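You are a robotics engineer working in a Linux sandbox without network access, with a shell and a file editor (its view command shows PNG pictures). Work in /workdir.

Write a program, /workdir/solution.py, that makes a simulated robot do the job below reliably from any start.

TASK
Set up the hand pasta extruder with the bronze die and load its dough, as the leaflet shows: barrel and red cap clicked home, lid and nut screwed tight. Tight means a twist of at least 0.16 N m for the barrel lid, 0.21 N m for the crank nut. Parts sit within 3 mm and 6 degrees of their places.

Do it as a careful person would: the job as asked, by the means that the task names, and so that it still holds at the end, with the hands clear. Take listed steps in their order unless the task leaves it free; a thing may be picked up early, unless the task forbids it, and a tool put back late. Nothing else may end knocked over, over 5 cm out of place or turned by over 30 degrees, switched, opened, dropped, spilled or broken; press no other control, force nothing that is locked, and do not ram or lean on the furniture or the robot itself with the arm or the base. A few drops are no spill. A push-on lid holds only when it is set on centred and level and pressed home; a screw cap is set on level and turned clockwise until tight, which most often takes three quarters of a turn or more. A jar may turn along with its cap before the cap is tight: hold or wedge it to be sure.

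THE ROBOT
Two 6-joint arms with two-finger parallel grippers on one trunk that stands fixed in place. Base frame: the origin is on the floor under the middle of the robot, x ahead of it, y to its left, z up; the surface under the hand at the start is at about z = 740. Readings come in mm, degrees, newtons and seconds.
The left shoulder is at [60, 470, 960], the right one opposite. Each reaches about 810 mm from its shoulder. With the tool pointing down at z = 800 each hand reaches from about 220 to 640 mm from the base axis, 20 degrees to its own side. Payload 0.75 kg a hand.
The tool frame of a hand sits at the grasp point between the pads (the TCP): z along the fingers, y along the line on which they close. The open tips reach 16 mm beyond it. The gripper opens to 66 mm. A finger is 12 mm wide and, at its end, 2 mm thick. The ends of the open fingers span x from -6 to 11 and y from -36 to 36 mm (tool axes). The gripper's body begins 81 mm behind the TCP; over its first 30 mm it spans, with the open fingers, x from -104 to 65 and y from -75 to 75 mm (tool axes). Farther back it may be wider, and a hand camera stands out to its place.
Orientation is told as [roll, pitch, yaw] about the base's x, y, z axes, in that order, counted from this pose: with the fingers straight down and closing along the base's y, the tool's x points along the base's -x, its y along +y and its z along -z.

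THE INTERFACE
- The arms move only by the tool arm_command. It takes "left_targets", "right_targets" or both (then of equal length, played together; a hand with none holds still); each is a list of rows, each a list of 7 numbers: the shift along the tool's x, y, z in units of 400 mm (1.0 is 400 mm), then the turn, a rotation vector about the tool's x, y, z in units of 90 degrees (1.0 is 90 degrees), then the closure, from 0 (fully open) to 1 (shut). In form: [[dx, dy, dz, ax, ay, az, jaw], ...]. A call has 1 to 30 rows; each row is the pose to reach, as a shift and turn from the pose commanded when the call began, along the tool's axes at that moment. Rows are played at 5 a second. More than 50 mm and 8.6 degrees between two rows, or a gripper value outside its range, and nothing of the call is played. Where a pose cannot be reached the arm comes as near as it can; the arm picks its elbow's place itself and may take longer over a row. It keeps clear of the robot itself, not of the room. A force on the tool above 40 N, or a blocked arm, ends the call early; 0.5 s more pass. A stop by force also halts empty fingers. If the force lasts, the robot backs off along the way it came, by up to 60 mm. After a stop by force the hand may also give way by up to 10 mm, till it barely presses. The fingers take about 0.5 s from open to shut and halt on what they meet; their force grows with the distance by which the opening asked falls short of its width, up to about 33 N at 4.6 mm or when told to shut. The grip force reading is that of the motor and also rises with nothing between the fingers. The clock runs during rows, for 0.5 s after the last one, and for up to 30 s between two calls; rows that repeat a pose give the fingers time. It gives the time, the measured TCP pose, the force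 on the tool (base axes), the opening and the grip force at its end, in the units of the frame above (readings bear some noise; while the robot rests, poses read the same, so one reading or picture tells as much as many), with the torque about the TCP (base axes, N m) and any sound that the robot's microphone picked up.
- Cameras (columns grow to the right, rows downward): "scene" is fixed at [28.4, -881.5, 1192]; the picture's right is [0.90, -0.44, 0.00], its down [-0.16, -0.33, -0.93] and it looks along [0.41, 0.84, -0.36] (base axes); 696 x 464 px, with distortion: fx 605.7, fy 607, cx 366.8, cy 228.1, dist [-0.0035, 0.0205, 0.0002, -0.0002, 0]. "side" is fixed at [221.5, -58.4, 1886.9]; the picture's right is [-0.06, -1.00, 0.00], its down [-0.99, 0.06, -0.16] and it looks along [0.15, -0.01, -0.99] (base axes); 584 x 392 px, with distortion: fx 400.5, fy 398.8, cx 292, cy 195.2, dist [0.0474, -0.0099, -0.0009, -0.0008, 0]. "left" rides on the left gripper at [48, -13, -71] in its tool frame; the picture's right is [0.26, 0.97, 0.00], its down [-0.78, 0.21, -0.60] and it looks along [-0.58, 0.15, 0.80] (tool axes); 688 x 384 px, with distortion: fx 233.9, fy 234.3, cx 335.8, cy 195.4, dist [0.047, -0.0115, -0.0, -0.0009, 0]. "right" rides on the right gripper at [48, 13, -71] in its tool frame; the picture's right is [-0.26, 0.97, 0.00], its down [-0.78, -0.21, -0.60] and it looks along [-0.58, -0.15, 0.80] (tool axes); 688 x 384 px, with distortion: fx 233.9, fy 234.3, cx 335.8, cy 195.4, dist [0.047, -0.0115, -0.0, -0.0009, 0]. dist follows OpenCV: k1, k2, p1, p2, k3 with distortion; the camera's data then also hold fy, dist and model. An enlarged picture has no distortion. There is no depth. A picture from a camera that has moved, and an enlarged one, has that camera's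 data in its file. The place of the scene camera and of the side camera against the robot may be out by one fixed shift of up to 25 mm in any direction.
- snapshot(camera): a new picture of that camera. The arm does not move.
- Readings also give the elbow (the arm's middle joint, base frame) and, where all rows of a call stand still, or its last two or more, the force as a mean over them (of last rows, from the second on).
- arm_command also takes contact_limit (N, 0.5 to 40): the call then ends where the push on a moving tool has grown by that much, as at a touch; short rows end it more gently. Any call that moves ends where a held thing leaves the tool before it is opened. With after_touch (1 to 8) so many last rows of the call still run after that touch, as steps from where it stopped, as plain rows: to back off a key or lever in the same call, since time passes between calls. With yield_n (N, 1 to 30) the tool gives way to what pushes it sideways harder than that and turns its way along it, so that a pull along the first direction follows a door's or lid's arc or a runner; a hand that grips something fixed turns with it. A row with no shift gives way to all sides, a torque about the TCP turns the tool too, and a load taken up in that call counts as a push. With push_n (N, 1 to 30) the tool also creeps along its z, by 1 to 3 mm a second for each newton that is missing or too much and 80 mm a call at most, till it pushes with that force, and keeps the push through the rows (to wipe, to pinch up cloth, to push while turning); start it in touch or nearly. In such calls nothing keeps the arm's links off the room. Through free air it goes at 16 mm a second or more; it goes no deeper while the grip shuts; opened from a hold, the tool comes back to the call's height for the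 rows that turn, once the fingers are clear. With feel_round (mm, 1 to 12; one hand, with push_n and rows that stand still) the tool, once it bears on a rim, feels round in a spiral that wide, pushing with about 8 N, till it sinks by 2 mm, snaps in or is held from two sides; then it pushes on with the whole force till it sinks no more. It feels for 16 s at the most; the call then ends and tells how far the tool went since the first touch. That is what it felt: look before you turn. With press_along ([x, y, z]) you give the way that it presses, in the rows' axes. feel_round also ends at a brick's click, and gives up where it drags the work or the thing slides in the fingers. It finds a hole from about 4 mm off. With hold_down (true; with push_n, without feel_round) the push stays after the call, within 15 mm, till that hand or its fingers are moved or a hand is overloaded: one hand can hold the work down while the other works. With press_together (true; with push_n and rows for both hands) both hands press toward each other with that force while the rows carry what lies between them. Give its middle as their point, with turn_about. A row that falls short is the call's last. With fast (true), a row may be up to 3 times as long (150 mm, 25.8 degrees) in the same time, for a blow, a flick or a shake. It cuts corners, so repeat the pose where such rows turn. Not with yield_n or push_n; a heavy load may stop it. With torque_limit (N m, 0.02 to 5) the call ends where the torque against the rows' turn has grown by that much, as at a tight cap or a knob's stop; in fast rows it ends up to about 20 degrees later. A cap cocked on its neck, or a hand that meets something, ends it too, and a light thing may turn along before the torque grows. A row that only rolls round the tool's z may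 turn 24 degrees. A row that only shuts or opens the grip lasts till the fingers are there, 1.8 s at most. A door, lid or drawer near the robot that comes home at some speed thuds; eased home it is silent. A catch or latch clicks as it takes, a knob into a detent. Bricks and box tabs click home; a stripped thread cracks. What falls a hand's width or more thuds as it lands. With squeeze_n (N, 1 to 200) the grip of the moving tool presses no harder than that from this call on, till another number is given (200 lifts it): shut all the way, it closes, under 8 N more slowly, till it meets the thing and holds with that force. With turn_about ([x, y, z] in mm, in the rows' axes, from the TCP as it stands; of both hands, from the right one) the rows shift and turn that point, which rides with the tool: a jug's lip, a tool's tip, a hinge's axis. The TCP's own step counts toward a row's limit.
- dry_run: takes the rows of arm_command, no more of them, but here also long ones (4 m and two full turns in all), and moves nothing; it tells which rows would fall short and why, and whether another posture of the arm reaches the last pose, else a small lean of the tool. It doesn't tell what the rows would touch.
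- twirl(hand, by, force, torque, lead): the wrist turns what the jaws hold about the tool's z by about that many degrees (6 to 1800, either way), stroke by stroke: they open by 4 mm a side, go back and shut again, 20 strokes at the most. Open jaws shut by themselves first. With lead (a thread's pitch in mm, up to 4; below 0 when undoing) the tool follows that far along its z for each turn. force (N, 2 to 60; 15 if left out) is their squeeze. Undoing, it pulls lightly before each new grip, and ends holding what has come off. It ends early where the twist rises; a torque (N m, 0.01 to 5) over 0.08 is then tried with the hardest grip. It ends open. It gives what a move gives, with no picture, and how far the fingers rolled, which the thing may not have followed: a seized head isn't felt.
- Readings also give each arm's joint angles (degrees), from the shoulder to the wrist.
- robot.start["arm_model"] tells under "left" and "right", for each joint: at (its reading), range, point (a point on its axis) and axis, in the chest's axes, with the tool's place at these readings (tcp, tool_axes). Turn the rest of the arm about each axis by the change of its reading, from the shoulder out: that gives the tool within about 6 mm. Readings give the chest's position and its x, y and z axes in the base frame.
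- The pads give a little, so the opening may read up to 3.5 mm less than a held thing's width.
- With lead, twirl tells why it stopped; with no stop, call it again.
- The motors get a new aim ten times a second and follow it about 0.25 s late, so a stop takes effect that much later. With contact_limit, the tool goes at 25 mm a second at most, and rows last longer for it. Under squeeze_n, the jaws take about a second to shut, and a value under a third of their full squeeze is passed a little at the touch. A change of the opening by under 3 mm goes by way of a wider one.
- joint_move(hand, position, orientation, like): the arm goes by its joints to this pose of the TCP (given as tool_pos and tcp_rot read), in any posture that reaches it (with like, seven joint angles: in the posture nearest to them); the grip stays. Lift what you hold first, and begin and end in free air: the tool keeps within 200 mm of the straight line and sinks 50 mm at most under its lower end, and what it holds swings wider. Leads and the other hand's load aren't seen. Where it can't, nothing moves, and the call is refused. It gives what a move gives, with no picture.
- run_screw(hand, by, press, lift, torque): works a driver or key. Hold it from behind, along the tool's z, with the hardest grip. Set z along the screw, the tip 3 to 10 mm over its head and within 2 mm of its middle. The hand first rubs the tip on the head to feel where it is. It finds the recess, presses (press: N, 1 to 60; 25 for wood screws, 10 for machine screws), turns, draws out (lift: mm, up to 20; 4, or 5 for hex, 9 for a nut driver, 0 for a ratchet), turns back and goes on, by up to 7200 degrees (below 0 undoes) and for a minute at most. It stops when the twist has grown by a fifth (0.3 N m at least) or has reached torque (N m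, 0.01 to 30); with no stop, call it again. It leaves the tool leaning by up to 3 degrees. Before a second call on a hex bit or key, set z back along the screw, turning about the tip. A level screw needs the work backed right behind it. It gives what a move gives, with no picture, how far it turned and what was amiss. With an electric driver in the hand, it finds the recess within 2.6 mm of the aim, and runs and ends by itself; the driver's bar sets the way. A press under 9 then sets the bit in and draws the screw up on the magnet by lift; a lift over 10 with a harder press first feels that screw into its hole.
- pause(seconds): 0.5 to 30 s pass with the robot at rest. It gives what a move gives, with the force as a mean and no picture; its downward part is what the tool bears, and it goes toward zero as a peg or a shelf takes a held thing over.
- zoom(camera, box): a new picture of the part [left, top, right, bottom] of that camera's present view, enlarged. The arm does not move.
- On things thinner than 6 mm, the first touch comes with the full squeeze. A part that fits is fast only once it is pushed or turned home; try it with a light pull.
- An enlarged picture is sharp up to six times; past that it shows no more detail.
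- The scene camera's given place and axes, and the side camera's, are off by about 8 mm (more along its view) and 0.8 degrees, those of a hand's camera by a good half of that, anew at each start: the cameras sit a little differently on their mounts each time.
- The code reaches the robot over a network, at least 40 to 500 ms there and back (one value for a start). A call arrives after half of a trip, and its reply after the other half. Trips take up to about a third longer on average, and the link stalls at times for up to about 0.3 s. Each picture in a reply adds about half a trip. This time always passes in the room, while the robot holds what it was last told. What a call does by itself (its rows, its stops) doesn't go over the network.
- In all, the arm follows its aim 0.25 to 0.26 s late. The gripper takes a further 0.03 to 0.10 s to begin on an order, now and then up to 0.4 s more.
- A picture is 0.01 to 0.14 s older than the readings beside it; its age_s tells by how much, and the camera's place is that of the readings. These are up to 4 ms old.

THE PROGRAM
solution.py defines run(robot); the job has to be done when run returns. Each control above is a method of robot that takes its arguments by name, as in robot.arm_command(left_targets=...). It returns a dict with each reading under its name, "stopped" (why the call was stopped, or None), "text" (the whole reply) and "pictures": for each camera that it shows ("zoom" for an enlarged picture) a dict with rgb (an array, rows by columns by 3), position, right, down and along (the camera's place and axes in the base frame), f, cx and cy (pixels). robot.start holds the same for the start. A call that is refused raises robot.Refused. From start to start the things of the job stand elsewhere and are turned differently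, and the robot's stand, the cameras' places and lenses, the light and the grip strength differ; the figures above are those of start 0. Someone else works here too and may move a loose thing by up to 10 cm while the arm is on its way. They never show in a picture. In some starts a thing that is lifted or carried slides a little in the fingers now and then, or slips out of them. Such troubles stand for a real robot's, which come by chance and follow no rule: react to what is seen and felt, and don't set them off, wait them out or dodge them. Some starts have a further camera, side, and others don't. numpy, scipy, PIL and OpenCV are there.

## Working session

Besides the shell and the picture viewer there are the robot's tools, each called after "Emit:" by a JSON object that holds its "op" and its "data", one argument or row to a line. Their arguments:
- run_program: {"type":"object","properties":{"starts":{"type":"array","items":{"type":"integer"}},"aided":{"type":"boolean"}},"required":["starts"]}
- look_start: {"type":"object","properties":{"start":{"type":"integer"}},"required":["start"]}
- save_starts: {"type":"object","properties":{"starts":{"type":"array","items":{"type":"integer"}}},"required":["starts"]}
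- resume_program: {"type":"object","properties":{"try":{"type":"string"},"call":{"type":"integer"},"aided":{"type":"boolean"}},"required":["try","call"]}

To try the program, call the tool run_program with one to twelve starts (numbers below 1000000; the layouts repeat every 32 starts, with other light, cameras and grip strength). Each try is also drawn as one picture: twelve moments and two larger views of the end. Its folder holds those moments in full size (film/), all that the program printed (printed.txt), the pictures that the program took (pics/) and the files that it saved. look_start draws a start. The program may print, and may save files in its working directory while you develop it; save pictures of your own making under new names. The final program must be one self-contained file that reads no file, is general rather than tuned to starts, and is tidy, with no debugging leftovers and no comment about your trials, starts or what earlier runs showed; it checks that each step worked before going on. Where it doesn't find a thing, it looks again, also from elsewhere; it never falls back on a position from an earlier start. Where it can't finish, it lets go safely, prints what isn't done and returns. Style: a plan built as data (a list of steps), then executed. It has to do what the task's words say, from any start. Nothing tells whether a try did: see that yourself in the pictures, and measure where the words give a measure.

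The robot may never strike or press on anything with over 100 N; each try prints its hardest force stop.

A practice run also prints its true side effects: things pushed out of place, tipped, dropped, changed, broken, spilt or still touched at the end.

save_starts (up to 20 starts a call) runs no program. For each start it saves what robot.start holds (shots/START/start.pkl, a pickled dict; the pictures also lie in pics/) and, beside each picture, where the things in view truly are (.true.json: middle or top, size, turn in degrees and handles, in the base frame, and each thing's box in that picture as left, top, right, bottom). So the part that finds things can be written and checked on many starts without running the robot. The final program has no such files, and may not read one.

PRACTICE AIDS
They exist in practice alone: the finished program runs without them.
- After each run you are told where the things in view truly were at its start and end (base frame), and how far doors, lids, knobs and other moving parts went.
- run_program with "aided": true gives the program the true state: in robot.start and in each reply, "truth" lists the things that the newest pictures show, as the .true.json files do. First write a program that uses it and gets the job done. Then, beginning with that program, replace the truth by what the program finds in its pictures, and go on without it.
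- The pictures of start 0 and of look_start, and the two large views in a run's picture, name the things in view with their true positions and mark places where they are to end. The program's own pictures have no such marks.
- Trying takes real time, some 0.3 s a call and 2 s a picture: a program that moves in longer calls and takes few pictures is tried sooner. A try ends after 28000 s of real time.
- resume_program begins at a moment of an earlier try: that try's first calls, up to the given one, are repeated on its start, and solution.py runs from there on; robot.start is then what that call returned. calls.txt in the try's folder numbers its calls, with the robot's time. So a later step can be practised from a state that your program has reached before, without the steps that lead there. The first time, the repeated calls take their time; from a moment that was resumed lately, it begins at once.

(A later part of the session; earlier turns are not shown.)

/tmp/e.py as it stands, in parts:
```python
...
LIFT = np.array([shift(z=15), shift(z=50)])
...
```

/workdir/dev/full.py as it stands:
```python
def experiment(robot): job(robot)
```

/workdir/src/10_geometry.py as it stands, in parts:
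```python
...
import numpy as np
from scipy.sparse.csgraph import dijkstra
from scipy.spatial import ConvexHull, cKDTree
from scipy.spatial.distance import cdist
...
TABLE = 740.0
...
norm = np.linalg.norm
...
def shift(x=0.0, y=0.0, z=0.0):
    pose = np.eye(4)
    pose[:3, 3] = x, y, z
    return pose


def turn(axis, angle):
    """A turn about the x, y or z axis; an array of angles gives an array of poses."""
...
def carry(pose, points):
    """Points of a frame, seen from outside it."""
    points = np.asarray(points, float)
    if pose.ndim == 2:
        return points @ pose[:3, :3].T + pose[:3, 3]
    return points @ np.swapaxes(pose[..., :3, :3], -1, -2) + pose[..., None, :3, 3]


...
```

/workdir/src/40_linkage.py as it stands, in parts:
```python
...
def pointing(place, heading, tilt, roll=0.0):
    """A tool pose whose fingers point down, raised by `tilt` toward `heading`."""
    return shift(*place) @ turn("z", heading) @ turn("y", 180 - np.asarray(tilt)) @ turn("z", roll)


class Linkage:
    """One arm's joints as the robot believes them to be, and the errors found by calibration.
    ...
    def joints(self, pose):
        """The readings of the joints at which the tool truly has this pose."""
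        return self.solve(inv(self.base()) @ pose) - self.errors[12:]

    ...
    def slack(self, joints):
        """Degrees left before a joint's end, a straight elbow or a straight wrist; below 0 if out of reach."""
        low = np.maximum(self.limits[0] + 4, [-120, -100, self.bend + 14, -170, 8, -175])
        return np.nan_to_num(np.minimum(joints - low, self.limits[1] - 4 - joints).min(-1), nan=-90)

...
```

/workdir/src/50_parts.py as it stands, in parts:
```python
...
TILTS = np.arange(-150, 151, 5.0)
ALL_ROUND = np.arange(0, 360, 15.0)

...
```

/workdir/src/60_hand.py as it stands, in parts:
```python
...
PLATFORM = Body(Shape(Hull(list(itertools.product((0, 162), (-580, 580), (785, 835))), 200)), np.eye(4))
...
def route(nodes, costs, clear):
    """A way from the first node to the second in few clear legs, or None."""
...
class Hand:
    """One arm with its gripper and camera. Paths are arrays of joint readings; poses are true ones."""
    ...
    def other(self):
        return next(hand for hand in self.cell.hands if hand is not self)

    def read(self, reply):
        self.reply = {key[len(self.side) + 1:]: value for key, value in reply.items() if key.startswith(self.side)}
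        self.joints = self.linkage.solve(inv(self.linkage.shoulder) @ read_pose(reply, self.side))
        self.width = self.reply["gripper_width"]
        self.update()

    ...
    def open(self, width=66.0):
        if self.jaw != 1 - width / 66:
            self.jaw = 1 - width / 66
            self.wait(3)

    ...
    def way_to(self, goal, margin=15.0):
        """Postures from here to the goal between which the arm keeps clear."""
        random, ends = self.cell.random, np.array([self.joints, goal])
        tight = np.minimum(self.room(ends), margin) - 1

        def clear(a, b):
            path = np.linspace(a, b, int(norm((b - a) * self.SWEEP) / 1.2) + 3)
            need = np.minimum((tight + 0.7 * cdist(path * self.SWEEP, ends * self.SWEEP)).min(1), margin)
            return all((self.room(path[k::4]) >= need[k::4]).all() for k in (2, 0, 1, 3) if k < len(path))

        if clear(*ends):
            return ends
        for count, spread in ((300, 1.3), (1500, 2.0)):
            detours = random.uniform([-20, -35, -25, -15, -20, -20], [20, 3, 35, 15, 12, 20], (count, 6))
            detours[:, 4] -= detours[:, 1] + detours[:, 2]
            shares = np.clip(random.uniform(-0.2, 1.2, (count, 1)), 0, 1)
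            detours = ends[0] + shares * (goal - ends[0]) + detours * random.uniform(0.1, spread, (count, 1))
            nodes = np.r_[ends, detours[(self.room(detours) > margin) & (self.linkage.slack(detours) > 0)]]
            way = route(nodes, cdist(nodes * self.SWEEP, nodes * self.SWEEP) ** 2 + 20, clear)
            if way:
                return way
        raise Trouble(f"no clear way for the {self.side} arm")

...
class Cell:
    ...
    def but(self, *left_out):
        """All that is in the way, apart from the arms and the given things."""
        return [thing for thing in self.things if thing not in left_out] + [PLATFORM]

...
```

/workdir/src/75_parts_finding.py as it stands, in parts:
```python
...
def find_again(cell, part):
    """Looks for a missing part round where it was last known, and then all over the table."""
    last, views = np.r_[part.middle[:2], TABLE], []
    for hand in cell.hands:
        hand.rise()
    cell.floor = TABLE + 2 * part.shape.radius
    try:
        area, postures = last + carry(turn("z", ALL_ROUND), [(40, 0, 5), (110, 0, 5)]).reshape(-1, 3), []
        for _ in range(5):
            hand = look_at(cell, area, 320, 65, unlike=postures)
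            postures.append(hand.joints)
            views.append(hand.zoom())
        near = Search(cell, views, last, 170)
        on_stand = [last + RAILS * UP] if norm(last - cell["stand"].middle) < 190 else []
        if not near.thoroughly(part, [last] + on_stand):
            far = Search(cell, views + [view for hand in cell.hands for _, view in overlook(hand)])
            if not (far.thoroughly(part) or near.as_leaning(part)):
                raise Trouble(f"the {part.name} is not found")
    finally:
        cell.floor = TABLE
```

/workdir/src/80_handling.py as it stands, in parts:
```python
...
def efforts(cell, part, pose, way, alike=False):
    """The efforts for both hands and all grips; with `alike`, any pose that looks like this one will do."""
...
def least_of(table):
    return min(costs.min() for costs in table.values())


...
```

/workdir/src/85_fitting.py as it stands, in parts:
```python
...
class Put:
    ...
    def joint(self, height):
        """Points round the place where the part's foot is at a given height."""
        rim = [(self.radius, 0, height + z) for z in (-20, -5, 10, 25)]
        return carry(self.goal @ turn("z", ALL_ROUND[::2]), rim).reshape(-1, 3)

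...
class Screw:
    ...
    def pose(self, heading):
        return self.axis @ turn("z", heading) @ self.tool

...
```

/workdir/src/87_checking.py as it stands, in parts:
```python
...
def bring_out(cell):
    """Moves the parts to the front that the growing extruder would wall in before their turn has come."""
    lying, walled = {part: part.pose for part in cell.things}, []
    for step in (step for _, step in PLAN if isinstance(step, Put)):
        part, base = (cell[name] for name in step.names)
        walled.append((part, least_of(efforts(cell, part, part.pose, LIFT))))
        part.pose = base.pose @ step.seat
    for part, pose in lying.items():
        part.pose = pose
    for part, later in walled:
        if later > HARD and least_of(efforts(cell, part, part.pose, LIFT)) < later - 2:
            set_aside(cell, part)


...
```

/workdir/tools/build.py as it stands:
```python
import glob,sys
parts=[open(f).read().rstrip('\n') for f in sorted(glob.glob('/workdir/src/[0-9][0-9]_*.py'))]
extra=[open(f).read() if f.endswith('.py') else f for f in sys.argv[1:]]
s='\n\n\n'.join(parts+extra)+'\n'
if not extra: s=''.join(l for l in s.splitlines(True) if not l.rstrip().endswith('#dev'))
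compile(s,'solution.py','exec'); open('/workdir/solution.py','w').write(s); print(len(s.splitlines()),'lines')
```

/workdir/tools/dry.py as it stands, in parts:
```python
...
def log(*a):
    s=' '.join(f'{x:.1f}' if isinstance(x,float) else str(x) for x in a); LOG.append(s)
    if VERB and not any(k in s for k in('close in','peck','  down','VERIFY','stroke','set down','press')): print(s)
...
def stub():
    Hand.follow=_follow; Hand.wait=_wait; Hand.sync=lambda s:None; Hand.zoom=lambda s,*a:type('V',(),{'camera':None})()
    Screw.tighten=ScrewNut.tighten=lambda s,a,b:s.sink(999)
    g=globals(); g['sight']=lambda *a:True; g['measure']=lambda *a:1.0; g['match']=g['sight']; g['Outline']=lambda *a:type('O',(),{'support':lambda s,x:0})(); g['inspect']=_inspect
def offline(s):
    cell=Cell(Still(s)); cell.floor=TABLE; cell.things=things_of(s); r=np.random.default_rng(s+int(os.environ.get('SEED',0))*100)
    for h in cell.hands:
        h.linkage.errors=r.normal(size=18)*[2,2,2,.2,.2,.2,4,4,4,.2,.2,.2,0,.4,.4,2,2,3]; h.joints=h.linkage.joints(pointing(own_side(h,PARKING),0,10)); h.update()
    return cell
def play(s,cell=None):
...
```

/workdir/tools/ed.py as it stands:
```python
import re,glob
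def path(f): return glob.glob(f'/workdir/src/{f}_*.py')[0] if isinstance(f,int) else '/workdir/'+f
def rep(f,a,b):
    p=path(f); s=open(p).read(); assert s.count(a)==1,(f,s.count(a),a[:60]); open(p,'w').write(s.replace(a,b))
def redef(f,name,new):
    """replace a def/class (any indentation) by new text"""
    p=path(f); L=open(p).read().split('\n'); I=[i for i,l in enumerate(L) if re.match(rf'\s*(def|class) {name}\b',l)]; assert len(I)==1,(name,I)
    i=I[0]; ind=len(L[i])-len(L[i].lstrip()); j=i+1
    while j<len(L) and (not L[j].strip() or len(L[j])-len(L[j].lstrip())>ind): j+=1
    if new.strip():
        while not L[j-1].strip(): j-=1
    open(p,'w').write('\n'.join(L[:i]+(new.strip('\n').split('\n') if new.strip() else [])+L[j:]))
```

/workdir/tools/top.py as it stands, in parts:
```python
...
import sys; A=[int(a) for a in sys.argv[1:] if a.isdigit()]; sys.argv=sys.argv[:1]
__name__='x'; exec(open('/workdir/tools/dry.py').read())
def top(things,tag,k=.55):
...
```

```bash
cd /workdir && cat > /tmp/w3.py <<'EOF'
import sys; A=sys.argv[1:]; sys.argv=sys.argv[:1]
__name__='x'; exec(open('/workdir/tools/dry.py').read()); stub()
for a in A:
  s,n=a.split(':'); cell=offline(int(s)); part=cell[n.replace('_',' ')]; g=part.kind.grips[0]
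  cell.things=[t for t in cell.things if not t.kind.grips or t is part]
  for h in cell.hands:
   h.linkage.errors[:]=0
   for R in (0,1):
    r=np.random.default_rng(0); N=60000
    hd,t=r.uniform([-100,20],[100,90],(N,2)).T; ro=r.choice([0,180],N)+R*r.uniform(-90,90,N)
    P=pointing(carry(part.pose,g.place),hd,t,ro)@shift(-2,0,-12)
    q=h.linkage.joints(P); ok=np.nan_to_num(q[:,1],nan=99)<69.5; ok&=q[:,2]>20; ok&=q[:,4]>6; ok&=abs(q[:,5])<172;ok&=abs(q[:,3])<172
    if not ok.any(): print(a,h.side,R,'none'); continue
    Linkage.slack=lambda s,j:np.zeros(len(j))
    q,hd,t,ro=q[ok],hd[ok],t[ok],ro[ok]
    room=np.minimum(h.room(q,cell.but(part),g.opening),3*h.room(q,[PLATFORM],g.opening,TABLE))
    k=room.argmax(); print(a,h.side,R,ok.sum(),(room>2).sum(),'best',room[k].round(1),np.array([hd[k],t[k],ro[k]]),q[k])
EOF
python3 /tmp/w3.py 1:second_ball 18:second_ball 13:lid 1:cap
```

```text
1:second_ball left 0 none
1:second_ball left 1 none
1:second_ball right 0 2629 0 best 0.2 [53.8 53.4  0. ] [ 34.1  69.5  45.5  50.7  20.5 -60.9]
1:second_ball right 1 2596 1 best 3.1 [ 53.8  53.4 -25. ] [ 34.2  69.4  45.7  51.   20.3 -86.2]
18:second_ball left 0 5395 1282 best 7.0 [-22.9  42.  180. ] [-37.9  69.5  39.7  19.4  31.3 152. ]
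18:second_ball left 1 5335 361 best 13.4 [-25.5  41.8 164.8] [-37.3  69.2  40.2  15.6  30.4 142.4]
18:second_ball right 0 none
18:second_ball right 1 none
13:lid left 0 33 0 best -36.8 [-43.8  63.1   0. ] [ -39.3   69.5   53.1 -144.9    7.   147.1]
13:lid left 1 29 0 best -38.8 [-41.5  63.3 -18.8] [ -40.    69.4   53.4 -167.5    6.3  149.4]
13:lid right 0 3797 644 best 7.7 [ 35.2  43.  180. ] [  40.1   69.5   41.2   -7.5   26.6 -169.7]
13:lid right 1 3745 33 best 6.8 [31.4 46.8  0.6] [ 41.1  68.5  44.7 -19.5  21.5  25.5]
1:cap left 0 none
1:cap left 1 none
1:cap right 0 25637 12499 best 9.5 [  9.  20. 180.] [  34.3   65.4   40.8  -10.2   56.  -150.3]
1:cap right 1 25301 1603 best 9.1 [62.8 20.6 -0.8] [ 27.9  68.2  35.   13.4  60.4 -40.7]
```

```bash
cd /workdir && export OMP_NUM_THREADS=1 OPENBLAS_NUM_THREADS=1; python3 - <<'EOF'
exec(open('tools/ed.py').read())
rep(40,"""        return np.nan_to_num(np.minimum(joints - low, self.limits[1] - 4 - joints).min(-1), nan=-90)""",
"""        high = self.limits[1] - [4, 1, 4, 4, 4, 4]
        return np.nan_to_num(np.minimum(joints - low, high - joints).min(-1), nan=-90)""")
rep(50,"ALL_ROUND = np.arange(0, 360, 15.0)","ALL_ROUND = np.arange(0, 360, 7.5)")
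rep(75,'turn("z", ALL_ROUND), [(40','turn("z", ALL_ROUND[::2]), [(40')
rep(85,'ALL_ROUND[::2]','ALL_ROUND[::4]')
rep(87,"    for part, later in walled:\n","    for part, later in walled:\n        if later > 3: log('walled', part.name, later, least_of(efforts(cell, part, part.pose, LIFT)))  #dev\n")
EOF
(python3 tools/dry.py -v 12 > /tmp/o12.txt & python3 tools/dry.py -v 7 > /tmp/o7.txt; wait); grep -v '^  File\|^    ' /tmp/o12.txt | cut -c1-150 | grep -v "^fetch\|^take" ; grep -v '^  File\|^    ' /tmp/o7.txt | cut -c1-150
```

```text
STEP bring out the parts that lie close behind the stand
STEP slide the pan under the ring
STEP hang the wire arm on the post
STEP lay the bronze die in the ring
STEP click the red cap on the post
STEP click the barrel into the ring
STEP set the funnel on the hopper
STEP lower the auger into the barrel
STEP set the lid on the barrel
STEP screw the lid tight
screw right 30.0 -25.0 117.5
STEP put the crank on the auger
STEP set the nut on the auger
STEP screw the nut tight
lead 135.0 50.0 180.0
screw right 35.0 -12.5 110.0
HIT right/left finger -2 in __call__
HIT right/left finger -2 in __call__
STEP load the first dough ball
  stopover 2.7 (array([312.9, -10. ]), np.float64(0.0))
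 line 245, in fetch
Trouble: no clear way for the left arm

STEP load the second dough ball
  stopover 5.8 (array([312.9, -10. ]), np.float64(0.0))
STEP put the pusher on the dough
  stopover 1.6 (array([307.2, -10. ]), np.float64(0.0))
STEP stand the barrel upright
straighten 1.5 
straighten 0.0 
STEP turn the crank and the wire arm to their places
align [3. 8.] 
lead 93.0 75.0 180.0
lead 172.5 45.0 180.0
align [-0.6 -0.6] 
STEP take the hands away
L12 ring[471 -50] 1102s cpu45 | screw_the_nut_tight: HIT right/left finger -2 in __call__ | firstball: c12 12s FAIL no clear way for the left arm | se
STEP bring out the parts that lie close behind the stand
walled second ball 3.1 2.6
STEP slide the pan under the ring
fetch pan 2.9
take pan left tilt 15.0 moved [0. 0. 0. 0. 0. 0.]
STEP hang the wire arm on the post
fetch wire arm 1.7
take wire arm left tilt 5.0 moved [0. 0. 0. 0. 0. 0.]
STEP lay the bronze die in the ring
fetch die 4.5
take die right tilt 25.0 moved [0. 0. 0. 0. 0. 0.]
STEP click the red cap on the post
fetch cap 2.1
take cap left tilt 10.0 moved [0. 0. 0. 0. 0. 0.]
STEP click the barrel into the ring
fetch barrel 1.7
take barrel right tilt 40.0 moved [0. 0. 0. 0. 0. 0.]
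~~^^^^^^
Trouble: no clear way for the right arm

STEP set the funnel on the hopper
fetch funnel 5.8
take funnel left tilt 50.0 moved [0. 0. 0. 0. 0. 0.]
HIT left/barrel -2 in bring
STEP lower the auger into the barrel
fetch auger 4.0
take auger right tilt 50.0 moved [0. 0. 0. 0. 0. 0.]
STEP set the lid on the barrel
fetch lid 3.1
take lid right tilt 40.0 moved [0. 0. 0. 0. 0. 0.]
STEP screw the lid tight
screw left 55.0 -100.0 10.0
STEP put the crank on the auger
fetch crank 3.6
take crank right tilt 55.0 moved [0. 0. 0. 0. 0. 0.]
STEP set the nut on the auger
fetch nut 3.3
take nut right tilt 40.0 moved [0. 0. 0. 0. 0. 0.]
STEP screw the nut tight
lead 135.0 65.0 165.0
screw right 60.0 -5.0 97.5
STEP load the first dough ball
fetch first ball 6.5
take first ball left tilt 65.0 moved [0. 0. 0. 0. 0. 0.]
STEP load the second dough ball
aside pusher 1.6
take pusher left tilt 20.0 moved [0. 0. 0. 0. 0. 0.]
fetch second ball 8.5
take second ball left tilt 60.0 moved [0. 0. 0. 0. 0. 0.]
STEP put the pusher on the dough
fetch pusher 2.1
take pusher right tilt 40.0 moved [0. 0. 0. 0. 0. 0.]
STEP stand the barrel upright
straighten 1.5 
HIT left/lid -3 in straighten
straighten 0.0 
STEP turn the crank and the wire arm to their places
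align [3. 8.] 
lead 93.0 75.0 180.0
lead 172.5 60.0 -165.0
align [-0.6 -0.6] 
STEP take the hands away
L7 ring[521   0] 1217s cpu31 | barrel: FAIL no clear way for the right arm | funnel: HIT left/barrel -2 in bring | secondball:2x | stand_the_barrel_up
```

```bash
cd /workdir && export OMP_NUM_THREADS=1 OPENBLAS_NUM_THREADS=1; cat > /tmp/w4.py <<'EOF'
import sys; A=sys.argv[1:]; sys.argv=sys.argv[:1]+['-x']
__name__='x'; exec(open('/workdir/tools/dry.py').read()); stub()
_w=Hand.way_to
def w(self,goal,*a):
    try: return _w(self,goal,*a)
    except Trouble:
        print('from',self.joints,'to',goal,self.room(np.array([self.joints,goal])),self.held and (self.held.name,self.held.pose[:3,3]))
        path=np.linspace(self.joints,goal,25)
        for t in self.cell.but(self.held)+self.other.bodies:
            r=self.room(path,[t])
            if r.min()<16: print('  ',t.name,r.astype(int))
        print('   floor',self.room(path,[PLATFORM],floor=TABLE).astype(int))
        raise
Hand.way_to=w
for a in A: play(int(a))
EOF
(python3 /tmp/w4.py 7 > /tmp/o7.txt & python3 /tmp/w4.py 12 > /tmp/o12.txt; wait); cat /tmp/o7.txt /tmp/o12.txt | cut -c1-200
```

```text
from [ 16.8  54.7  37.  -31.7  63.5  61.4] to [ 40.2  42.   48.   22.7  53.7 -31.2] [30.  26.1] ('barrel', array([ 717.3, -378.6,  790. ]))
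   auger [30 30 30 30 30 30 30 30 18  3  0 -4 -2 -3  0  3 14 27 30 30 30 30 30 30 30]
   stand [30 30 30 30 30 30 30 30 30 30 30 30 30 30 30 30 30 30 30 28 14  8 13 18 26]
   floor [30 30 30 30 30 30 30 30 30 30 30 30 30 30 30 30 30 30 30 30 30 30 30 30 30]
from [ 16.8  54.7  37.  -31.7  63.5  61.4] to [ 40.2  42.   48.   22.7  53.7 -31.2] [30.  26.1] ('barrel', array([ 717.3, -378.6,  790. ]))
   auger [30 30 30 30 30 30 30 30 18  3  0 -4 -2 -3  0  3 14 27 30 30 30 30 30 30 30]
   stand [30 30 30 30 30 30 30 30 30 30 30 30 30 30 30 30 30 30 30 28 14  8 13 18 26]
   floor [30 30 30 30 30 30 30 30 30 30 30 30 30 30 30 30 30 30 30 30 30 30 30 30 30]
from [-27.9  51.4  54.5  -3.6  57.3  -2.5] to [-62.1  37.8  82.4  -3.3  43.1  -2.8] [30. 30.] ('first ball', array([601., 182., 798.]))
   wire arm [30 30 30 30 30 30 30 30 30 29 15  2 -2 -2  0  3  9 17 24 30 30 30 30 30 30]
   auger [30 30 30 30 30 30 30 30 30 30 30 30 30 17  7  0 -2  0  6 17 29 30 30 30 30]
   crank [30 30 30 30 30 30 30 30 21  9  6  4 -2 -7 -4 -1  0  0 12 24 30 30 30 30 30]
   cap [30 30 30 30 30 30 30 30 30 24 10 -1 -2 -2  3  9 19 30 30 30 30 30 30 30 30]
   barrel [30 30 30 30 30 30 30 30 30 30 30 30 24 12  1 -5 -8 -5  1 11 23 30 30 30 30]
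   lid [ 30  30  30  30  30  30  30  30  30  30  30  30  20   7  -2  -9 -12  -9  -2   7  20  30  30  30  30]
   stand [30 30 30 30 30 30 30 30 30 30 16  3  2 -1  7 14 25 30 30 30 30 30 30 30 30]
   floor [30 30 30 30 30 30 30 30 30 30 30 30 30 30 30 30 30 30 30 30 30 30 30 30 30]
from [-27.9  51.4  54.5  -3.6  57.3  -2.5] to [-62.1  37.8  82.4  -3.3  43.1  -2.8] [30. 30.] ('first ball', array([601., 182., 798.]))
   wire arm [30 30 30 30 30 30 30 30 30 29 15  2 -2 -2  0  3  9 17 24 30 30 30 30 30 30]
   auger [30 30 30 30 30 30 30 30 30 30 30 30 30 17  7  0 -2  0  6 17 29 30 30 30 30]
   crank [30 30 30 30 30 30 30 30 21  9  6  4 -2 -7 -4 -1  0  0 12 24 30 30 30 30 30]
   cap [30 30 30 30 30 30 30 30 30 24 10 -1 -2 -2  3  9 19 30 30 30 30 30 30 30 30]
   barrel [30 30 30 30 30 30 30 30 30 30 30 30 24 12  1 -5 -8 -5  1 11 23 30 30 30 30]
   lid [ 30  30  30  30  30  30  30  30  30  30  30  30  20   7  -2  -9 -12  -9  -2   7  20  30  30  30  30]
   stand [30 30 30 30 30 30 30 30 30 30 16  3  2 -1  7 14 25 30 30 30 30 30 30 30 30]
   floor [30 30 30 30 30 30 30 30 30 30 30 30 30 30 30 30 30 30 30 30 30 30 30 30 30]
```

```bash
cd /workdir && export OMP_NUM_THREADS=1 OPENBLAS_NUM_THREADS=1; cat tools/ed.py; python3 - <<'EOF'
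exec(open('tools/ed.py').read())
redef(60,'route','''def route(ends, stops, clear, scale):
    """A way between two ends in few clear legs, or None. A tree of ways grows from each end until they meet."""
    trees = [[[end]] for end in ends]
    for stop in stops:
        for tree in trees:
            nearest = sorted(tree, key=lambda way: norm((way[-1] - stop) * scale))[:2]
            tree += itertools.islice((way + [stop] for way in nearest if clear(way[-1], stop)), 1)
        if all(tree[-1][-1] is stop for tree in trees):
            way, rest = [ends[0]], trees[0][-1][1:] + trees[1][-1][-2::-1]
            while rest:
                k = next(k for k in reversed(range(len(rest))) if k == 0 or clear(way[-1], rest[k]))
                way, rest = way + [rest[k]], rest[k + 1:]
            return way
    return None
''')
rep(60,"""        for count, spread in ((300, 1.3), (1500, 2.0)):""","""        for count, spread in ((100, 1.3), (600, 2.0)):""")
rep(60,"""            nodes = np.r_[ends, detours[(self.room(detours) > margin) & (self.linkage.slack(detours) > 0)]]
            way = route(nodes, cdist(nodes * self.SWEEP, nodes * self.SWEEP) ** 2 + 20, clear)
""","""            stops = detours[(self.room(detours) > margin) & (self.linkage.slack(detours) > 0)]
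            way = route(ends, stops[cdist(stops * self.SWEEP, ends * self.SWEEP).sum(1).argsort()], clear, self.SWEEP)
""")
rep(10,"from scipy.sparse.csgraph import dijkstra\n","")
EOF
time tools/dryall 1 7 8 12 13 18 | uniq | tail -30 | cut -c1-600
```

```text
import re,glob
def path(f): return glob.glob(f'/workdir/src/{f}_*.py')[0] if isinstance(f,int) else '/workdir/'+f
def rep(f,a,b):
    p=path(f); s=open(p).read(); assert s.count(a)==1,(f,s.count(a),a[:60]); open(p,'w').write(s.replace(a,b))
def redef(f,name,new):
    """replace a def/class (any indentation) by new text"""
    p=path(f); L=open(p).read().split('\n'); I=[i for i,l in enumerate(L) if re.match(rf'\s*(def|class) {name}\b',l)]; assert len(I)==1,(name,I)
    i=I[0]; ind=len(L[i])-len(L[i].lstrip()); j=i+1
    while j<len(L) and (not L[j].strip() or len(L[j])-len(L[j].lstrip())>ind): j+=1
    if new.strip():
        while not L[j-1].strip(): j-=1
    open(p,'w').write('\n'.join(L[:i]+(new.strip('\n').split('\n') if new.strip() else [])+L[j:]))
L1 ring[471   0] 1146s cpu38 | cap:2x | barrel:2x | secondball: cinf FAIL NOGRIP the second ball
L7 ring[521   0] 1248s cpu27 | funnel: HIT left/barrel -2 in bring | secondball:2x | stand_the_barrel_upright: HIT left/lid -3 in straighten
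L8 ring[571 -50] 1398s cpu38 | pan:3x | funnel:2x | auger:2x | firstball:2x | pusher:2x | stand_the_barrel_upright: HIT right/lid -3 in straighten
L12 ring[471 -50] 1163s cpu36 | screw_the_nut_tight: HIT right/left finger -2 in __call__ | firstball:2x | secondball:2x | pusher:2x
L13 ring[471  50] 1234s cpu58 | pan:2x | barrel:2x 33s | stand_the_barrel_upright: HIT left/lid -3 in straighten
L18 ring[521 -50] 1287s cpu36 | barrel:2x | funnel:2x | firstball:2x | secondball:2x | pusher:2x
real	2m5.442s
user	3m50.321s
sys	0m6.032s
```

```bash
cd /workdir && python3 tools/build.py dev/base.py dev/full.py && cat tools/lg
```

```text
2487 lines
#!/bin/bash
# lg RUN[_start] : compact log
r=${1/_/_start}; [[ $r == *start* ]] || r="$r*"; cat /workdir/runs/$r/log.txt | sed 's/TRUE//g; s/\.0\([],\ ]\)/\1/g; s/  */ /g; s/\[ /[/g; s/-0\. /0 /g; s/\. / /g' | grep -v "joints allow a turn about the tool's z of: [^|]*$" | sed -E '/STEP|CHECK|END|TEXT|TROUBLE/!s/^ [0-9]+ [0-9.]+ [0-9.]+ //' | grep -v '^ *[~^]*$'
```

Emit:
{"op": "run_program", "data": {
  "starts": [0,2,3,4,6,7],
  "aided": true
}}

```text
start 0: the program ran to its end; ended at 338 s after 207 calls; force stops 0; side effects: none; picture: runs/042_start0/film.png
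truly, at the start (base frame, mm): small floured pan middle [315.0, 118.0, 750.0], turned -175.0 degrees; swing wire arm middle [401.0, 437.0, 751.0], turned 90.0 degrees; bronze rigatoni die middle [390.0, -184.0, 751.0], turned -165.0 degrees; hopper funnel middle [523.0, 204.0, 758.0], turned -82.0 degrees; feed auger middle [610.0, -134.0, 834.0], turned 101.0 degrees; extruder crank middle [293.0, -325.0, 751.0], turned -83.0 degrees; firm dough ball middle [590.0, 276.0, 754.0], turned -146.0 degrees; firm dough ball middle [431.0, 226.0, 754.0], turned -3.0 degrees; loop pusher middle [449.0, 318.0, 786.0], turned 86.0 degrees; post cap middle [273.0, -41.0, 748.0], turned -165.0 degrees; extruder barrel middle [562.0, -469.0, 815.0], turned 85.0 degrees; barrel lid middle [629.0, 41.0, 755.0], turned 176.0 degrees; crank nut middle [389.0, -353.0, 749.0], turned -50.0 degrees; steel spaghetti die middle [306.0, -115.0, 751.0], turned -90.0 degrees; extruder stand middle [481.0, 6.0, 785.0], turned -90.0 degrees; dough board middle [521.0, 315.0, 744.0], turned -90.0 degrees
truly, at the end (base frame, mm): small floured pan middle [315.0, 118.0, 750.0], turned -175.0 degrees; swing wire arm middle [401.0, 437.0, 751.0], turned 90.0 degrees; bronze rigatoni die middle [390.0, -184.0, 751.0], turned -165.0 degrees; hopper funnel middle [523.0, 204.0, 758.0], turned -82.0 degrees; feed auger middle [610.0, -134.0, 834.0], turned 101.0 degrees; extruder crank middle [293.0, -325.0, 751.0], turned -83.0 degrees; firm dough ball middle [590.0, 276.0, 754.0], turned -146.0 degrees; firm dough ball middle [431.0, 226.0, 754.0], turned -3.0 degrees; loop pusher middle [449.0, 318.0, 786.0], turned 86.0 degrees; post cap middle [273.0, -41.0, 748.0], turned -165.0 degrees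; extruder barrel middle [562.0, -469.0, 815.0], turned 85.0 degrees; barrel lid middle [629.0, 41.0, 755.0], turned 176.0 degrees; crank nut middle [389.0, -353.0, 749.0], turned -50.0 degrees
Could not find the parts: no place to look from for the left hand.
Not done: find the parts; bring out the parts that lie close behind the stand; slide the pan under the ring; hang the wire arm on the post; lay the bronze die in the ring; click the red cap on the post; click the barrel into the ring; set the funnel on the hopper; lower the auger into the barrel; set the lid on the barrel; screw the lid tight; put the crank on the auger; set the nut on the auger; screw the nut tight; load the first dough ball; load the second dough ball; put the pusher on the dough; stand the barrel upright; turn the crank and the wire arm to their places; take the hands away.

start 2: the program ran to its end; ended at 353 s after 209 calls; force stops 0; side effects: none; picture: runs/042_start2/film.png
truly, at the start (base frame, mm): small floured pan middle [348.0, 285.0, 750.0], turned -85.0 degrees; swing wire arm middle [348.0, 537.0, 751.0], turned 21.0 degrees; bronze rigatoni die middle [310.0, -129.0, 751.0], turned 92.0 degrees; hopper funnel middle [574.0, 291.0, 758.0], turned -11.0 degrees; feed auger middle [517.0, -45.0, 834.0], turned -23.0 degrees; extruder crank middle [401.0, -144.0, 751.0], turned -93.0 degrees; firm dough ball middle [446.0, 383.0, 754.0], turned 76.0 degrees; firm dough ball middle [674.0, 394.0, 754.0], turned -126.0 degrees; loop pusher middle [279.0, 422.0, 786.0], turned 153.0 degrees; post cap middle [501.0, 260.0, 748.0], turned 165.0 degrees; extruder barrel middle [482.0, -298.0, 815.0], turned 90.0 degrees; barrel lid middle [320.0, 163.0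, 755.0], turned 158.0 degrees; crank nut middle [292.0, -214.0, 749.0], turned 46.0 degrees; steel spaghetti die middle [306.0, -15.0, 751.0], turned -90.0 degrees; extruder stand middle [481.0, 106.0, 785.0], turned -90.0 degrees; dough board middle [521.0, 415.0, 744.0], turned -90.0 degrees
truly, at the end (base frame, mm): small floured pan middle [348.0, 285.0, 750.0], turned -85.0 degrees; swing wire arm middle [348.0, 537.0, 751.0], turned 21.0 degrees; bronze rigatoni die middle [310.0, -129.0, 751.0], turned 92.0 degrees; hopper funnel middle [574.0, 291.0, 758.0], turned -11.0 degrees; feed auger middle [517.0, -45.0, 834.0], turned -23.0 degrees; extruder crank middle [401.0, -144.0, 751.0], turned -93.0 degrees; firm dough ball middle [446.0, 383.0, 754.0], turned 76.0 degrees; firm dough ball middle [674.0, 394.0, 754.0], turned -126.0 degrees; loop pusher middle [279.0, 422.0, 786.0], turned 153.0 degrees; post cap middle [501.0, 260.0, 748.0], turned 165.0 degrees; extruder barrel middle [482.0, -298.0, 815.0], turned 90.0 degrees; barrel lid middle [320.0, 163.0, 755.0], turned 158.0 degrees; crank nut middle [292.0, -214.0, 749.0], turned 46.0 degrees; dough board middle [521.0, 415.0, 744.0], turned -90.0 degrees
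Could not find the parts: no place to look from for the left hand.
Not done: find the parts; bring out the parts that lie close behind the stand; slide the pan under the ring; hang the wire arm on the post; lay the bronze die in the ring; click the red cap on the post; click the barrel into the ring; set the funnel on the hopper; lower the auger into the barrel; set the lid on the barrel; screw the lid tight; put the crank on the auger; set the nut on the auger; screw the nut tight; load the first dough ball; load the second dough ball; put the pusher on the dough; stand the barrel upright; turn the crank and the wire arm to their places; take the hands away.

start 3: the program ran to its end; ended at 388 s after 210 calls; force stops 0; side effects: none; picture: runs/042_start3/film.png
truly, at the start (base frame, mm): small floured pan middle [365.0, 166.0, 750.0], turned 71.0 degrees; swing wire arm middle [390.0, 351.0, 751.0], turned 89.0 degrees; bronze rigatoni die middle [287.0, -51.0, 751.0], turned -91.0 degrees; hopper funnel middle [310.0, 296.0, 758.0], turned -169.0 degrees; feed auger middle [468.0, -426.0, 834.0], turned 52.0 degrees; extruder crank middle [302.0, -370.0, 751.0], turned -71.0 degrees; firm dough ball middle [596.0, 185.0, 754.0], turned -15.0 degrees; firm dough ball middle [294.0, 29.0, 754.0], turned -45.0 degrees; loop pusher middle [511.0, 357.0, 786.0], turned 74.0 degrees; post cap middle [340.0, -52.0, 748.0], turned 164.0 degrees; extruder barrel middle [707.0, -350.0, 815.0], turned -27.0 degrees; barrel lid middle [626.0, -209.0, 755.0], turned -83.0 degrees; crank nut middle [404.0, -299.0, 749.0], turned -158.0 degrees; steel spaghetti die middle [306.0, -165.0, 751.0], turned -90.0 degrees; extruder stand middle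 [481.0, -44.0, 785.0], turned -90.0 degrees; dough board middle [521.0, 265.0, 744.0], turned -90.0 degrees
truly, at the end (base frame, mm): small floured pan middle [365.0, 166.0, 750.0], turned 71.0 degrees; swing wire arm middle [390.0, 351.0, 751.0], turned 89.0 degrees; bronze rigatoni die middle [287.0, -51.0, 751.0], turned -91.0 degrees; hopper funnel middle [310.0, 296.0, 758.0], turned -169.0 degrees; feed auger middle [468.0, -426.0, 834.0], turned 52.0 degrees; extruder crank middle [302.0, -370.0, 751.0], turned -71.0 degrees; firm dough ball middle [596.0, 185.0, 754.0], turned -15.0 degrees; firm dough ball middle [294.0, 29.0, 754.0], turned -45.0 degrees; loop pusher middle [511.0, 357.0, 786.0], turned 74.0 degrees; post cap middle [340.0, -52.0, 748.0], turned 164.0 degrees; extruder barrel middle [707.0, -350.0, 815.0], turned -27.0 degrees; barrel lid middle [626.0, -209.0, 755.0], turned -83.0 degrees; crank nut middle [404.0, -299.0, 749.0], turned -158.0 degrees
Could not find the parts: no place to look from for the left hand.
Not done: find the parts; bring out the parts that lie close behind the stand; slide the pan under the ring; hang the wire arm on the post; lay the bronze die in the ring; click the red cap on the post; click the barrel into the ring; set the funnel on the hopper; lower the auger into the barrel; set the lid on the barrel; screw the lid tight; put the crank on the auger; set the nut on the auger; screw the nut tight; load the first dough ball; load the second dough ball; put the pusher on the dough; stand the barrel upright; turn the crank and the wire arm to their places; take the hands away.

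start 4: the program ran to its end; ended at 374 s after 148 calls; force stops 0; side effects: hp pan is still touched; picture: runs/042_start4/film.png
truly, at the start (base frame, mm): small floured pan middle [393.0, 225.0, 750.0], turned -123.0 degrees; swing wire arm middle [416.0, 354.0, 751.0], turned 180.0 degrees; bronze rigatoni die middle [372.0, -216.0, 751.0], turned 11.0 degrees; hopper funnel middle [343.0, -16.0, 758.0], turned 25.0 degrees; feed auger middle [347.0, -334.0, 834.0], turned -139.0 degrees; extruder crank middle [457.0, -327.0, 751.0], turned -73.0 degrees; firm dough ball middle [699.0, 234.0, 754.0], turned -99.0 degrees; firm dough ball middle [493.0, 470.0, 754.0], turned 7.0 degrees; loop pusher middle [595.0, 202.0, 786.0], turned -82.0 degrees; post cap middle [402.0, 99.0, 748.0], turned 117.0 degrees; extruder barrel middle [654.0, -181.0, 815.0], turned 82.0 degrees; barrel lid middle [454.0, -189.0, 755.0], turned -74.0 degrees; crank nut middle [613.0, -420.0, 749.0], turned -91.0 degrees; steel spaghetti die middle [356.0, -115.0, 751.0], turned -90.0 degrees; dough board middle [571.0, 315.0, 744.0], turned -90.0 degrees; extruder stand middle [531.0, 6.0, 785.0], turned -90.0 degrees
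truly, at the end (base frame, mm): small floured pan middle [510.0, 1.0, 780.0], turned -90.0 degrees; swing wire arm middle [416.0, 354.0, 751.0], turned 180.0 degrees; bronze rigatoni die middle [372.0, -216.0, 751.0], turned 11.0 degrees; hopper funnel middle [512.0, 173.0, 758.0], turned 50.0 degrees; feed auger middle [347.0, -334.0, 834.0], turned -139.0 degrees; extruder crank middle [457.0, -327.0, 751.0], turned -73.0 degrees; firm dough ball middle [699.0, 234.0, 754.0], turned -99.0 degrees; firm dough ball middle [493.0, 470.0, 754.0], turned 7.0 degrees; loop pusher middle [595.0, 202.0, 786.0], turned -82.0 degrees; post cap middle [402.0, 99.0, 748.0], turned 117.0 degrees; extruder barrel middle [654.0, -181.0, 815.0], turned 82.0 degrees; barrel lid middle [454.0, -189.0, 755.0], turned -74.0 degrees; crank nut middle [613.0, -420.0, 749.0], turned -91.0 degrees; extruder stand middle [531.0, 6.0, 785.0], turned -90.0 degrees; steel spaghetti die middle [356.0, -115.0, 751.0], turned -90.0 degrees; drying block middle [581.0, -275.0, 750.0], turned -90.0 degrees
TypeError: '<' not supported between instances of 'float' and 'set'

start 6: the program ran to its end; ended at 401 s after 205 calls; force stops 0; side effects: none; picture: runs/042_start6/film.png
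truly, at the start (base frame, mm): small floured pan middle [380.0, 230.0, 750.0], turned -79.0 degrees; swing wire arm middle [371.0, 399.0, 751.0], turned -124.0 degrees; bronze rigatoni die middle [337.0, 37.0, 751.0], turned -150.0 degrees; hopper funnel middle [729.0, 267.0, 758.0], turned 65.0 degrees; feed auger middle [623.0, -17.0, 834.0], turned 116.0 degrees; extruder crank middle [312.0, -288.0, 751.0], turned -76.0 degrees; firm dough ball middle [615.0, 109.0, 754.0], turned 140.0 degrees; firm dough ball middle [653.0, 225.0, 754.0], turned -90.0 degrees; loop pusher middle [579.0, 449.0, 786.0], turned -26.0 degrees; post cap middle [271.0, 191.0, 748.0], turned 83.0 degrees; extruder barrel middle [443.0, -482.0, 766.0], turned 144.0 degrees; barrel lid middle [420.0, -218.0, 755.0], turned -4.0 degrees; crank nut middle [411.0, -343.0, 749.0], turned 13.0 degrees; steel spaghetti die middle [306.0, -115.0, 751.0], turned -90.0 degrees; extruder stand middle [481.0, 6.0, 785.0], turned -90.0 degrees; dough board middle [521.0, 315.0, 744.0], turned -90.0 degrees
truly, at the end (base frame, mm): small floured pan middle [380.0, 230.0, 750.0], turned -79.0 degrees; swing wire arm middle [371.0, 399.0, 751.0], turned -124.0 degrees; bronze rigatoni die middle [337.0, 37.0, 751.0], turned -150.0 degrees; hopper funnel middle [729.0, 267.0, 758.0], turned 65.0 degrees; feed auger middle [623.0, -17.0, 834.0], turned 116.0 degrees; extruder crank middle [312.0, -288.0, 751.0], turned -76.0 degrees; firm dough ball middle [615.0, 109.0, 754.0], turned 140.0 degrees; firm dough ball middle [653.0, 225.0, 754.0], turned -90.0 degrees; loop pusher middle [579.0, 449.0, 786.0], turned -26.0 degrees; post cap middle [271.0, 191.0, 748.0], turned 83.0 degrees;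 extruder barrel middle [443.0, -482.0, 766.0], turned 144.0 degrees; barrel lid middle [420.0, -218.0, 755.0], turned -4.0 degrees; crank nut middle [411.0, -343.0, 749.0], turned 13.0 degrees
Could not find the parts: no place to look from for the left hand.
Not done: find the parts; bring out the parts that lie close behind the stand; slide the pan under the ring; hang the wire arm on the post; lay the bronze die in the ring; click the red cap on the post; click the barrel into the ring; set the funnel on the hopper; lower the auger into the barrel; set the lid on the barrel; screw the lid tight; put the crank on the auger; set the nut on the auger; screw the nut tight; load the first dough ball; load the second dough ball; put the pusher on the dough; stand the barrel upright; turn the crank and the wire arm to their places; take the hands away.

start 7: the program ran to its end; ended at 348 s after 208 calls; force stops 0; side effects: none; picture: runs/042_start7/film.png
truly, at the start (base frame, mm): small floured pan middle [375.0, 212.0, 750.0], turned -75.0 degrees; swing wire arm middle [352.0, 379.0, 751.0], turned -160.0 degrees; bronze rigatoni die middle [343.0, -347.0, 751.0], turned -166.0 degrees; hopper funnel middle [508.0, 465.0, 758.0], turned -154.0 degrees; feed auger middle [605.0, -206.0, 834.0], turned 51.0 degrees; extruder crank middle [444.0, -335.0, 751.0], turned -101.0 degrees; firm dough ball middle [522.0, 313.0, 762.0], turned 63.0 degrees; firm dough ball middle [665.0, 111.0, 754.0], turned 142.0 degrees; loop pusher middle [633.0, 216.0, 786.0], turned -66.0 degrees; post cap middle [370.0, 104.0, 748.0], turned -25.0 degrees; extruder barrel middle [691.0, -373.0, 815.0], turned 168.0 degrees; barrel lid middle [432.0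, -217.0, 755.0], turned -73.0 degrees; crank nut middle [347.0, -230.0, 749.0], turned -116.0 degrees; steel spaghetti die middle [356.0, -115.0, 751.0], turned -90.0 degrees; extruder stand middle [531.0, 6.0, 785.0], turned -90.0 degrees; dough board middle [539.0, 285.0, 744.0], turned -110.0 degrees
truly, at the end (base frame, mm): small floured pan middle [375.0, 212.0, 750.0], turned -75.0 degrees; swing wire arm middle [352.0, 379.0, 751.0], turned -160.0 degrees; bronze rigatoni die middle [343.0, -347.0, 751.0], turned -166.0 degrees; hopper funnel middle [508.0, 465.0, 758.0], turned -154.0 degrees; feed auger middle [605.0, -206.0, 834.0], turned 51.0 degrees; extruder crank middle [444.0, -335.0, 751.0], turned -101.0 degrees; firm dough ball middle [522.0, 313.0, 762.0], turned 63.0 degrees; firm dough ball middle [665.0, 111.0, 754.0], turned 142.0 degrees; loop pusher middle [633.0, 216.0, 786.0], turned -66.0 degrees; post cap middle [370.0, 104.0, 748.0], turned -25.0 degrees; extruder barrel middle [691.0, -373.0, 815.0], turned 168.0 degrees; barrel lid middle [432.0, -217.0, 755.0], turned -73.0 degrees; crank nut middle [347.0, -230.0, 749.0], turned -116.0 degrees
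Could not find the parts: no place to look from for the left hand.
Not done: find the parts; bring out the parts that lie close behind the stand; slide the pan under the ring; hang the wire arm on the post; lay the bronze die in the ring; click the red cap on the post; click the barrel into the ring; set the funnel on the hopper; lower the auger into the barrel; set the lid on the barrel; screw the lid tight; put the crank on the auger; set the nut on the auger; screw the nut tight; load the first dough ball; load the second dough ball; put the pusher on the dough; stand the barrel upright; turn the crank and the wire arm to their places; take the hands away.
```

```bash
cd /workdir && tools/lg 042_0 | cut -c1-170 | head -30; tools/lg 042_4 | cut -c1-170 | tail -100; cat src/30_vision.py | sed -n 1,75p
```

```text
 0 0 0.9 STEP find the parts
 1 0.8 0.9 TEXT joint_move 
guess pan [318.2 121.8 740 ] 0.35 [318.2 121.8 750 ] 0.00
check pan 0.00 0.89
 73 134.2 12.9 TROUBLE no place to look from for the left hand @ survey>quickly>find>look_at>vantage
 109 199.7 15.1 TROUBLE no place to look from for the left hand @ survey>get_bearings>calibrate>vantage
 130 229.8 15.8 TROUBLE no place to look from for the left hand @ survey>get_bearings>calibrate>vantage
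 149 256.1 16.5 TROUBLE no place to look from for the left hand @ survey>get_bearings>calibrate>vantage
 168 281.6 17.1 TROUBLE no place to look from for the left hand @ survey>get_bearings>calibrate>vantage
 187 307.2 17.7 TROUBLE no place to look from for the left hand @ survey>get_bearings>calibrate>vantage
 206 332.8 18.3 TROUBLE no place to look from for the left hand @ survey>get_bearings>calibrate>vantage
 206 332.8 18.3 CHECKPOINT find the parts
 207 337.8 18.3 END
 0 0 0.9 STEP find the parts
 1 1 0.9 TEXT joint_move 
guess pan [399.7 218.6 740 ] 0.42 [396.7 221.6 750 ] 0.00
check pan 0.00 0.91
sight pan [1.1 -0.2 -1.3 0.4 1.9 -0.1] 0.80 1
guess die [374.7 -221.4 740 ] 0.44 [374.7 -221.4 750.9] 0.00
check die 0.00 0.94
sight die [0.6 0.3 1.1 0.2 0.2 0 ] 0.95 1
guess first ball [497.2 466.1 740 ] 0.64 [497.2 466.1 755.3] 0.00
check first ball 0.00 0.88
sight first ball [-1.8 1.6 4.5 0 0 0 ] 0.97 1
guess second ball [704.7 228.6 740 ] 0.60 [701.7 228.6 755.3] 0.00
check second ball 0.00 0.71
sight second ball [-2.6 3.5 5.9 0 0 0 ] 0.98 1
guess cap [404.7 93.6 740 ] 0.51 [404.7 93.6 748.2] 0.00
check cap 0.00 0.77
sight cap [1.6 0.5 1.1 -0.2 0.5 0 ] 0.88 1
guess board [572.2 308.6 740 ] 0.54 [575.2 311.6 744 ] 0.00
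check board 0.00 0.81
sight board [2.2 -0.8 -1.2 -0.1 0.6 0.3] 0.82 1
guess block [587.2 -276.4 740 ] 0.48 [584.2 -279.4 750 ] 0.00
check block 0.00 0.50
sight block [1.7 0.1 -0.3 0.4 0 0.1] 0.98 1
guess steel die [359.7 -121.4 740 ] 0.45 [359.7 -118.4 750.9] 0.00
check steel die 0.00 0.96
sight steel die [0.8 1.6 0.7 -0.1 0.2 0 ] 0.92 1
guess wire arm [419.7 348.6 740 ] 0.46 [419.7 351.6 751.8] 0.00
check wire arm 0.00 0.58
sight wire arm [1.4 -0.1 -1 -0.3 -0.6 -0.1] 0.73 1
guess funnel [347.2 -21.4 740 ] 0.48 [347.2 -21.4 758.2] 0.00
check funnel 0.00 0.77
sight funnel [1.3 1.2 0.2 -0.4 -0.2 0 ] 0.95 1
guess nut [614.7 -423.9 740 ] 0.55 [614.7 -423.9 749.2] 0.00
check nut 0.00 0.51
sight nut [0.6 -0.9 0.3 -0.3 -0.5 0 ] 0.88 1
guess pusher [599.7 196.1 740 ] 0.39 [599.7 199.1 786.3] 0.00
check pusher 0.00 0.95
sight pusher [-0.7 1.1 4.2 -0.6 -0.5 0.8] 0.82 1
guess barrel [652.2 -186.4 740 ] 0.40 [655.2 -189.4 815 ] 0.00
check barrel 0.00 0.95
sight barrel [1 0.3 2.3 -0.1 -0.8 0 ] 0.85 1
guess lid [457.2 -191.4 740 ] 0.52 [457.2 -194.4 755.1] 0.00
check lid 0.00 0.93
sight lid [0.5 0.1 1.3 0 0.2 0 ] 0.95 1
guess crank [802.2 -241.4 740 ] 0.30 [841.2 -238.4 750.9] 90.00
check crank 0.00 0.47
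sight crank [2.9 -0.4 -1.4 4.5 -2.2 -0.4] 0.31 1
guess crank [487.2 -326.4 740 ] 0.37 [460.2 -332.4 750.9] 90.00
check crank 0.00 0.46
sight crank [0.1 0.5 1.3 0.5 1.2 0.2] 0.87 1
guess auger [349.7 -343.9 740 ] 0.32 [349.7 -337.9 834.4] 0.00
check auger 0.00 0.91
sight auger [1.3 0.3 1.2 0.3 -0.4 3.7] 0.87 1
 107 266.6 39.4 CHECKPOINT find the parts
 107 266.6 39.4 STEP bring out the parts that lie close behind the stand
 107 266.6 42.9 CHECKPOINT bring out the parts that lie close behind the stand
 107 266.6 42.9 STEP slide the pan under the ring
aside funnel 1.71
sight funnel [0.6 -1 -0.1 0.1 0 0 ] 0.96 1
take funnel left tilt 0.00 moved [0.6 -1.1 -0.1 0.1 0 0 ]
close in [2.1 -0.7 0.9]
sight funnel [0.5 0.2 0.7 0.3 0.1 0 ] 0.88 1
sight funnel [0 0 0 0 0 -0.] 0.89 1
set down [-0.5 -0.4 0.1 0 0.1 0.1]
fetch pan 3.04
sight pan [3.6 -4.8 8.9 0.1 -0.3 -0.4] 0.40 1
guess pan [435.1 244 740 ] 0.40 [435.1 244 750 ] 0.00
check pan 0.00 0.96
sight pan [0.3 -0.7 -0.9 0 0.3 0 ] 0.82 1
fetch pan 3.07
sight pan [-1 0.1 -0.1 -0.3 0.2 0 ] 0.88 1
take pan left tilt 20.00 moved [-0.9 0.2 -0.1 -0.3 0.2 0 ]
close in [0.3 0.1 -0.2]
sight pan [-1.2 0.1 1.5 -0.8 2.6 0 ] 0.74 1
sight pan [2.8 -1.1 0.2 -1.6 -3.3 2.1] 0.81 15
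sight pan [-3.5 -0.2 -0.1 -0.5 4.6 -1.7] 0.92 1
measure pan [0 0.6 0.4 0.1 -0.5 0.1] sup 0.94 
Traceback (most recent call last):
 File "solution.py", line 2477, in run
 try: experiment(robot)
 File "solution.py", line 2486, in experiment
 def experiment(robot): job(robot)
 File "solution.py", line 2387, in run
 trouble = carry_out(cell, step)
 File "solution.py", line 2374, in carry_out
 step(cell)
 File "solution.py", line 1924, in __call__
 self.insert()
 File "solution.py", line 1993, in insert
 self.gauge()
 File "solution.py", line 1984, in gauge
 if measure(self.cell, views, self.part, IN_HAND, SEEN) < SEEN:
 File "solution.py", line 1884, in measure
 if support < least:
TypeError: '<' not supported between instances of 'float' and 'set'
 148 372.4 52.7 END
# ---------------------------------------------------------------- fitting models to pictures

class Body:
    """Something with a pose: a part, a finger or a camera. It may ride on another body."""

    def __init__(self, shape, pose, rides=None, name=""):
        self.shape, self.rides, self.name = shape, rides, name
        self.pose = pose

    @property
    def pose(self):
        return self.rides.pose @ self.local if self.rides else self.local

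    @pose.setter
    def pose(self, pose):
        self.local = inv(self.rides.pose) @ pose if self.rides else pose

    @property
    def middle(self):
        return carry(self.pose, self.shape.middle)

    def ride(self, other):
        pose = self.pose
        self.rides = other
        self.pose = pose

    def chain(self):
        return [self] + (self.rides.chain() if self.rides else [])


class View:
    """An undistorted picture, the camera that took it and the bodies that may hide others in it."""

    def __init__(self, picture, camera, screens=()):
        self.rgb, self.camera, self.screens = picture["rgb"], camera, list(screens)
        self.f, self.centre = picture["f"], np.array([picture["cx"], picture["cy"]])
        self.size = np.array(self.rgb.shape[1::-1])
        self.blurs = {}

    @property
    def eye(self):
        return self.camera.pose[:3, 3]

    def tones(self, blur):
        """The picture on a near-logarithmic scale, with its colours stressed."""
        if blur not in self.blurs:
            tones = np.log(cv2.GaussianBlur(self.rgb.astype(np.float32), (0, 0), blur) + 25)
            grey = tones.mean(2, keepdims=True)
            self.blurs[blur] = grey + 2 * (tones - grey)
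        return self.blurs[blur]

    def grain(self):
        """For each of eight directions and each pixel: how much more of an edge faces that way than round about."""
        dx, dy = (cv2.Sobel(self.tones(0.8), -1, k, 1 - k) / 8 for k in (1, 0))
        xx, xy, yy = (dx * dx).sum(2), (dx * dy).sum(2), (dy * dy).sum(2)
        layers = []
        for twice in np.radians(np.arange(0, 360, 45), dtype=np.float32):
            facing = ((xx - yy) * np.cos(twice) + 2 * xy * np.sin(twice)) / (xx + yy + 0.06 ** 2)
            facing = cv2.dilate(np.maximum(facing, 0) ** 2, None)
            layers.append(np.int8(100 * facing - 70 * cv2.blur(facing, (21, 21))))
        return np.array(layers)

    def project(self, points):
        """Pixels and depths of points."""
        local = carry(inv(self.camera.pose), points)
        depth = np.maximum(local[..., 2], 1e-3)
        return self.centre + self.f * local[..., :2] / depth[..., None], depth

    def rays(self, pixels):
        flat = (np.asarray(pixels, float) - self.centre) / self.f
        return unit(np.concatenate([flat, np.ones_like(flat[..., :1])], -1)) @ self.camera.pose[:3, :3].T

    def shows(self, pixels, border=2):
        return ((pixels >= border) & (pixels <= self.size - 1 - border)).all(-1)
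```

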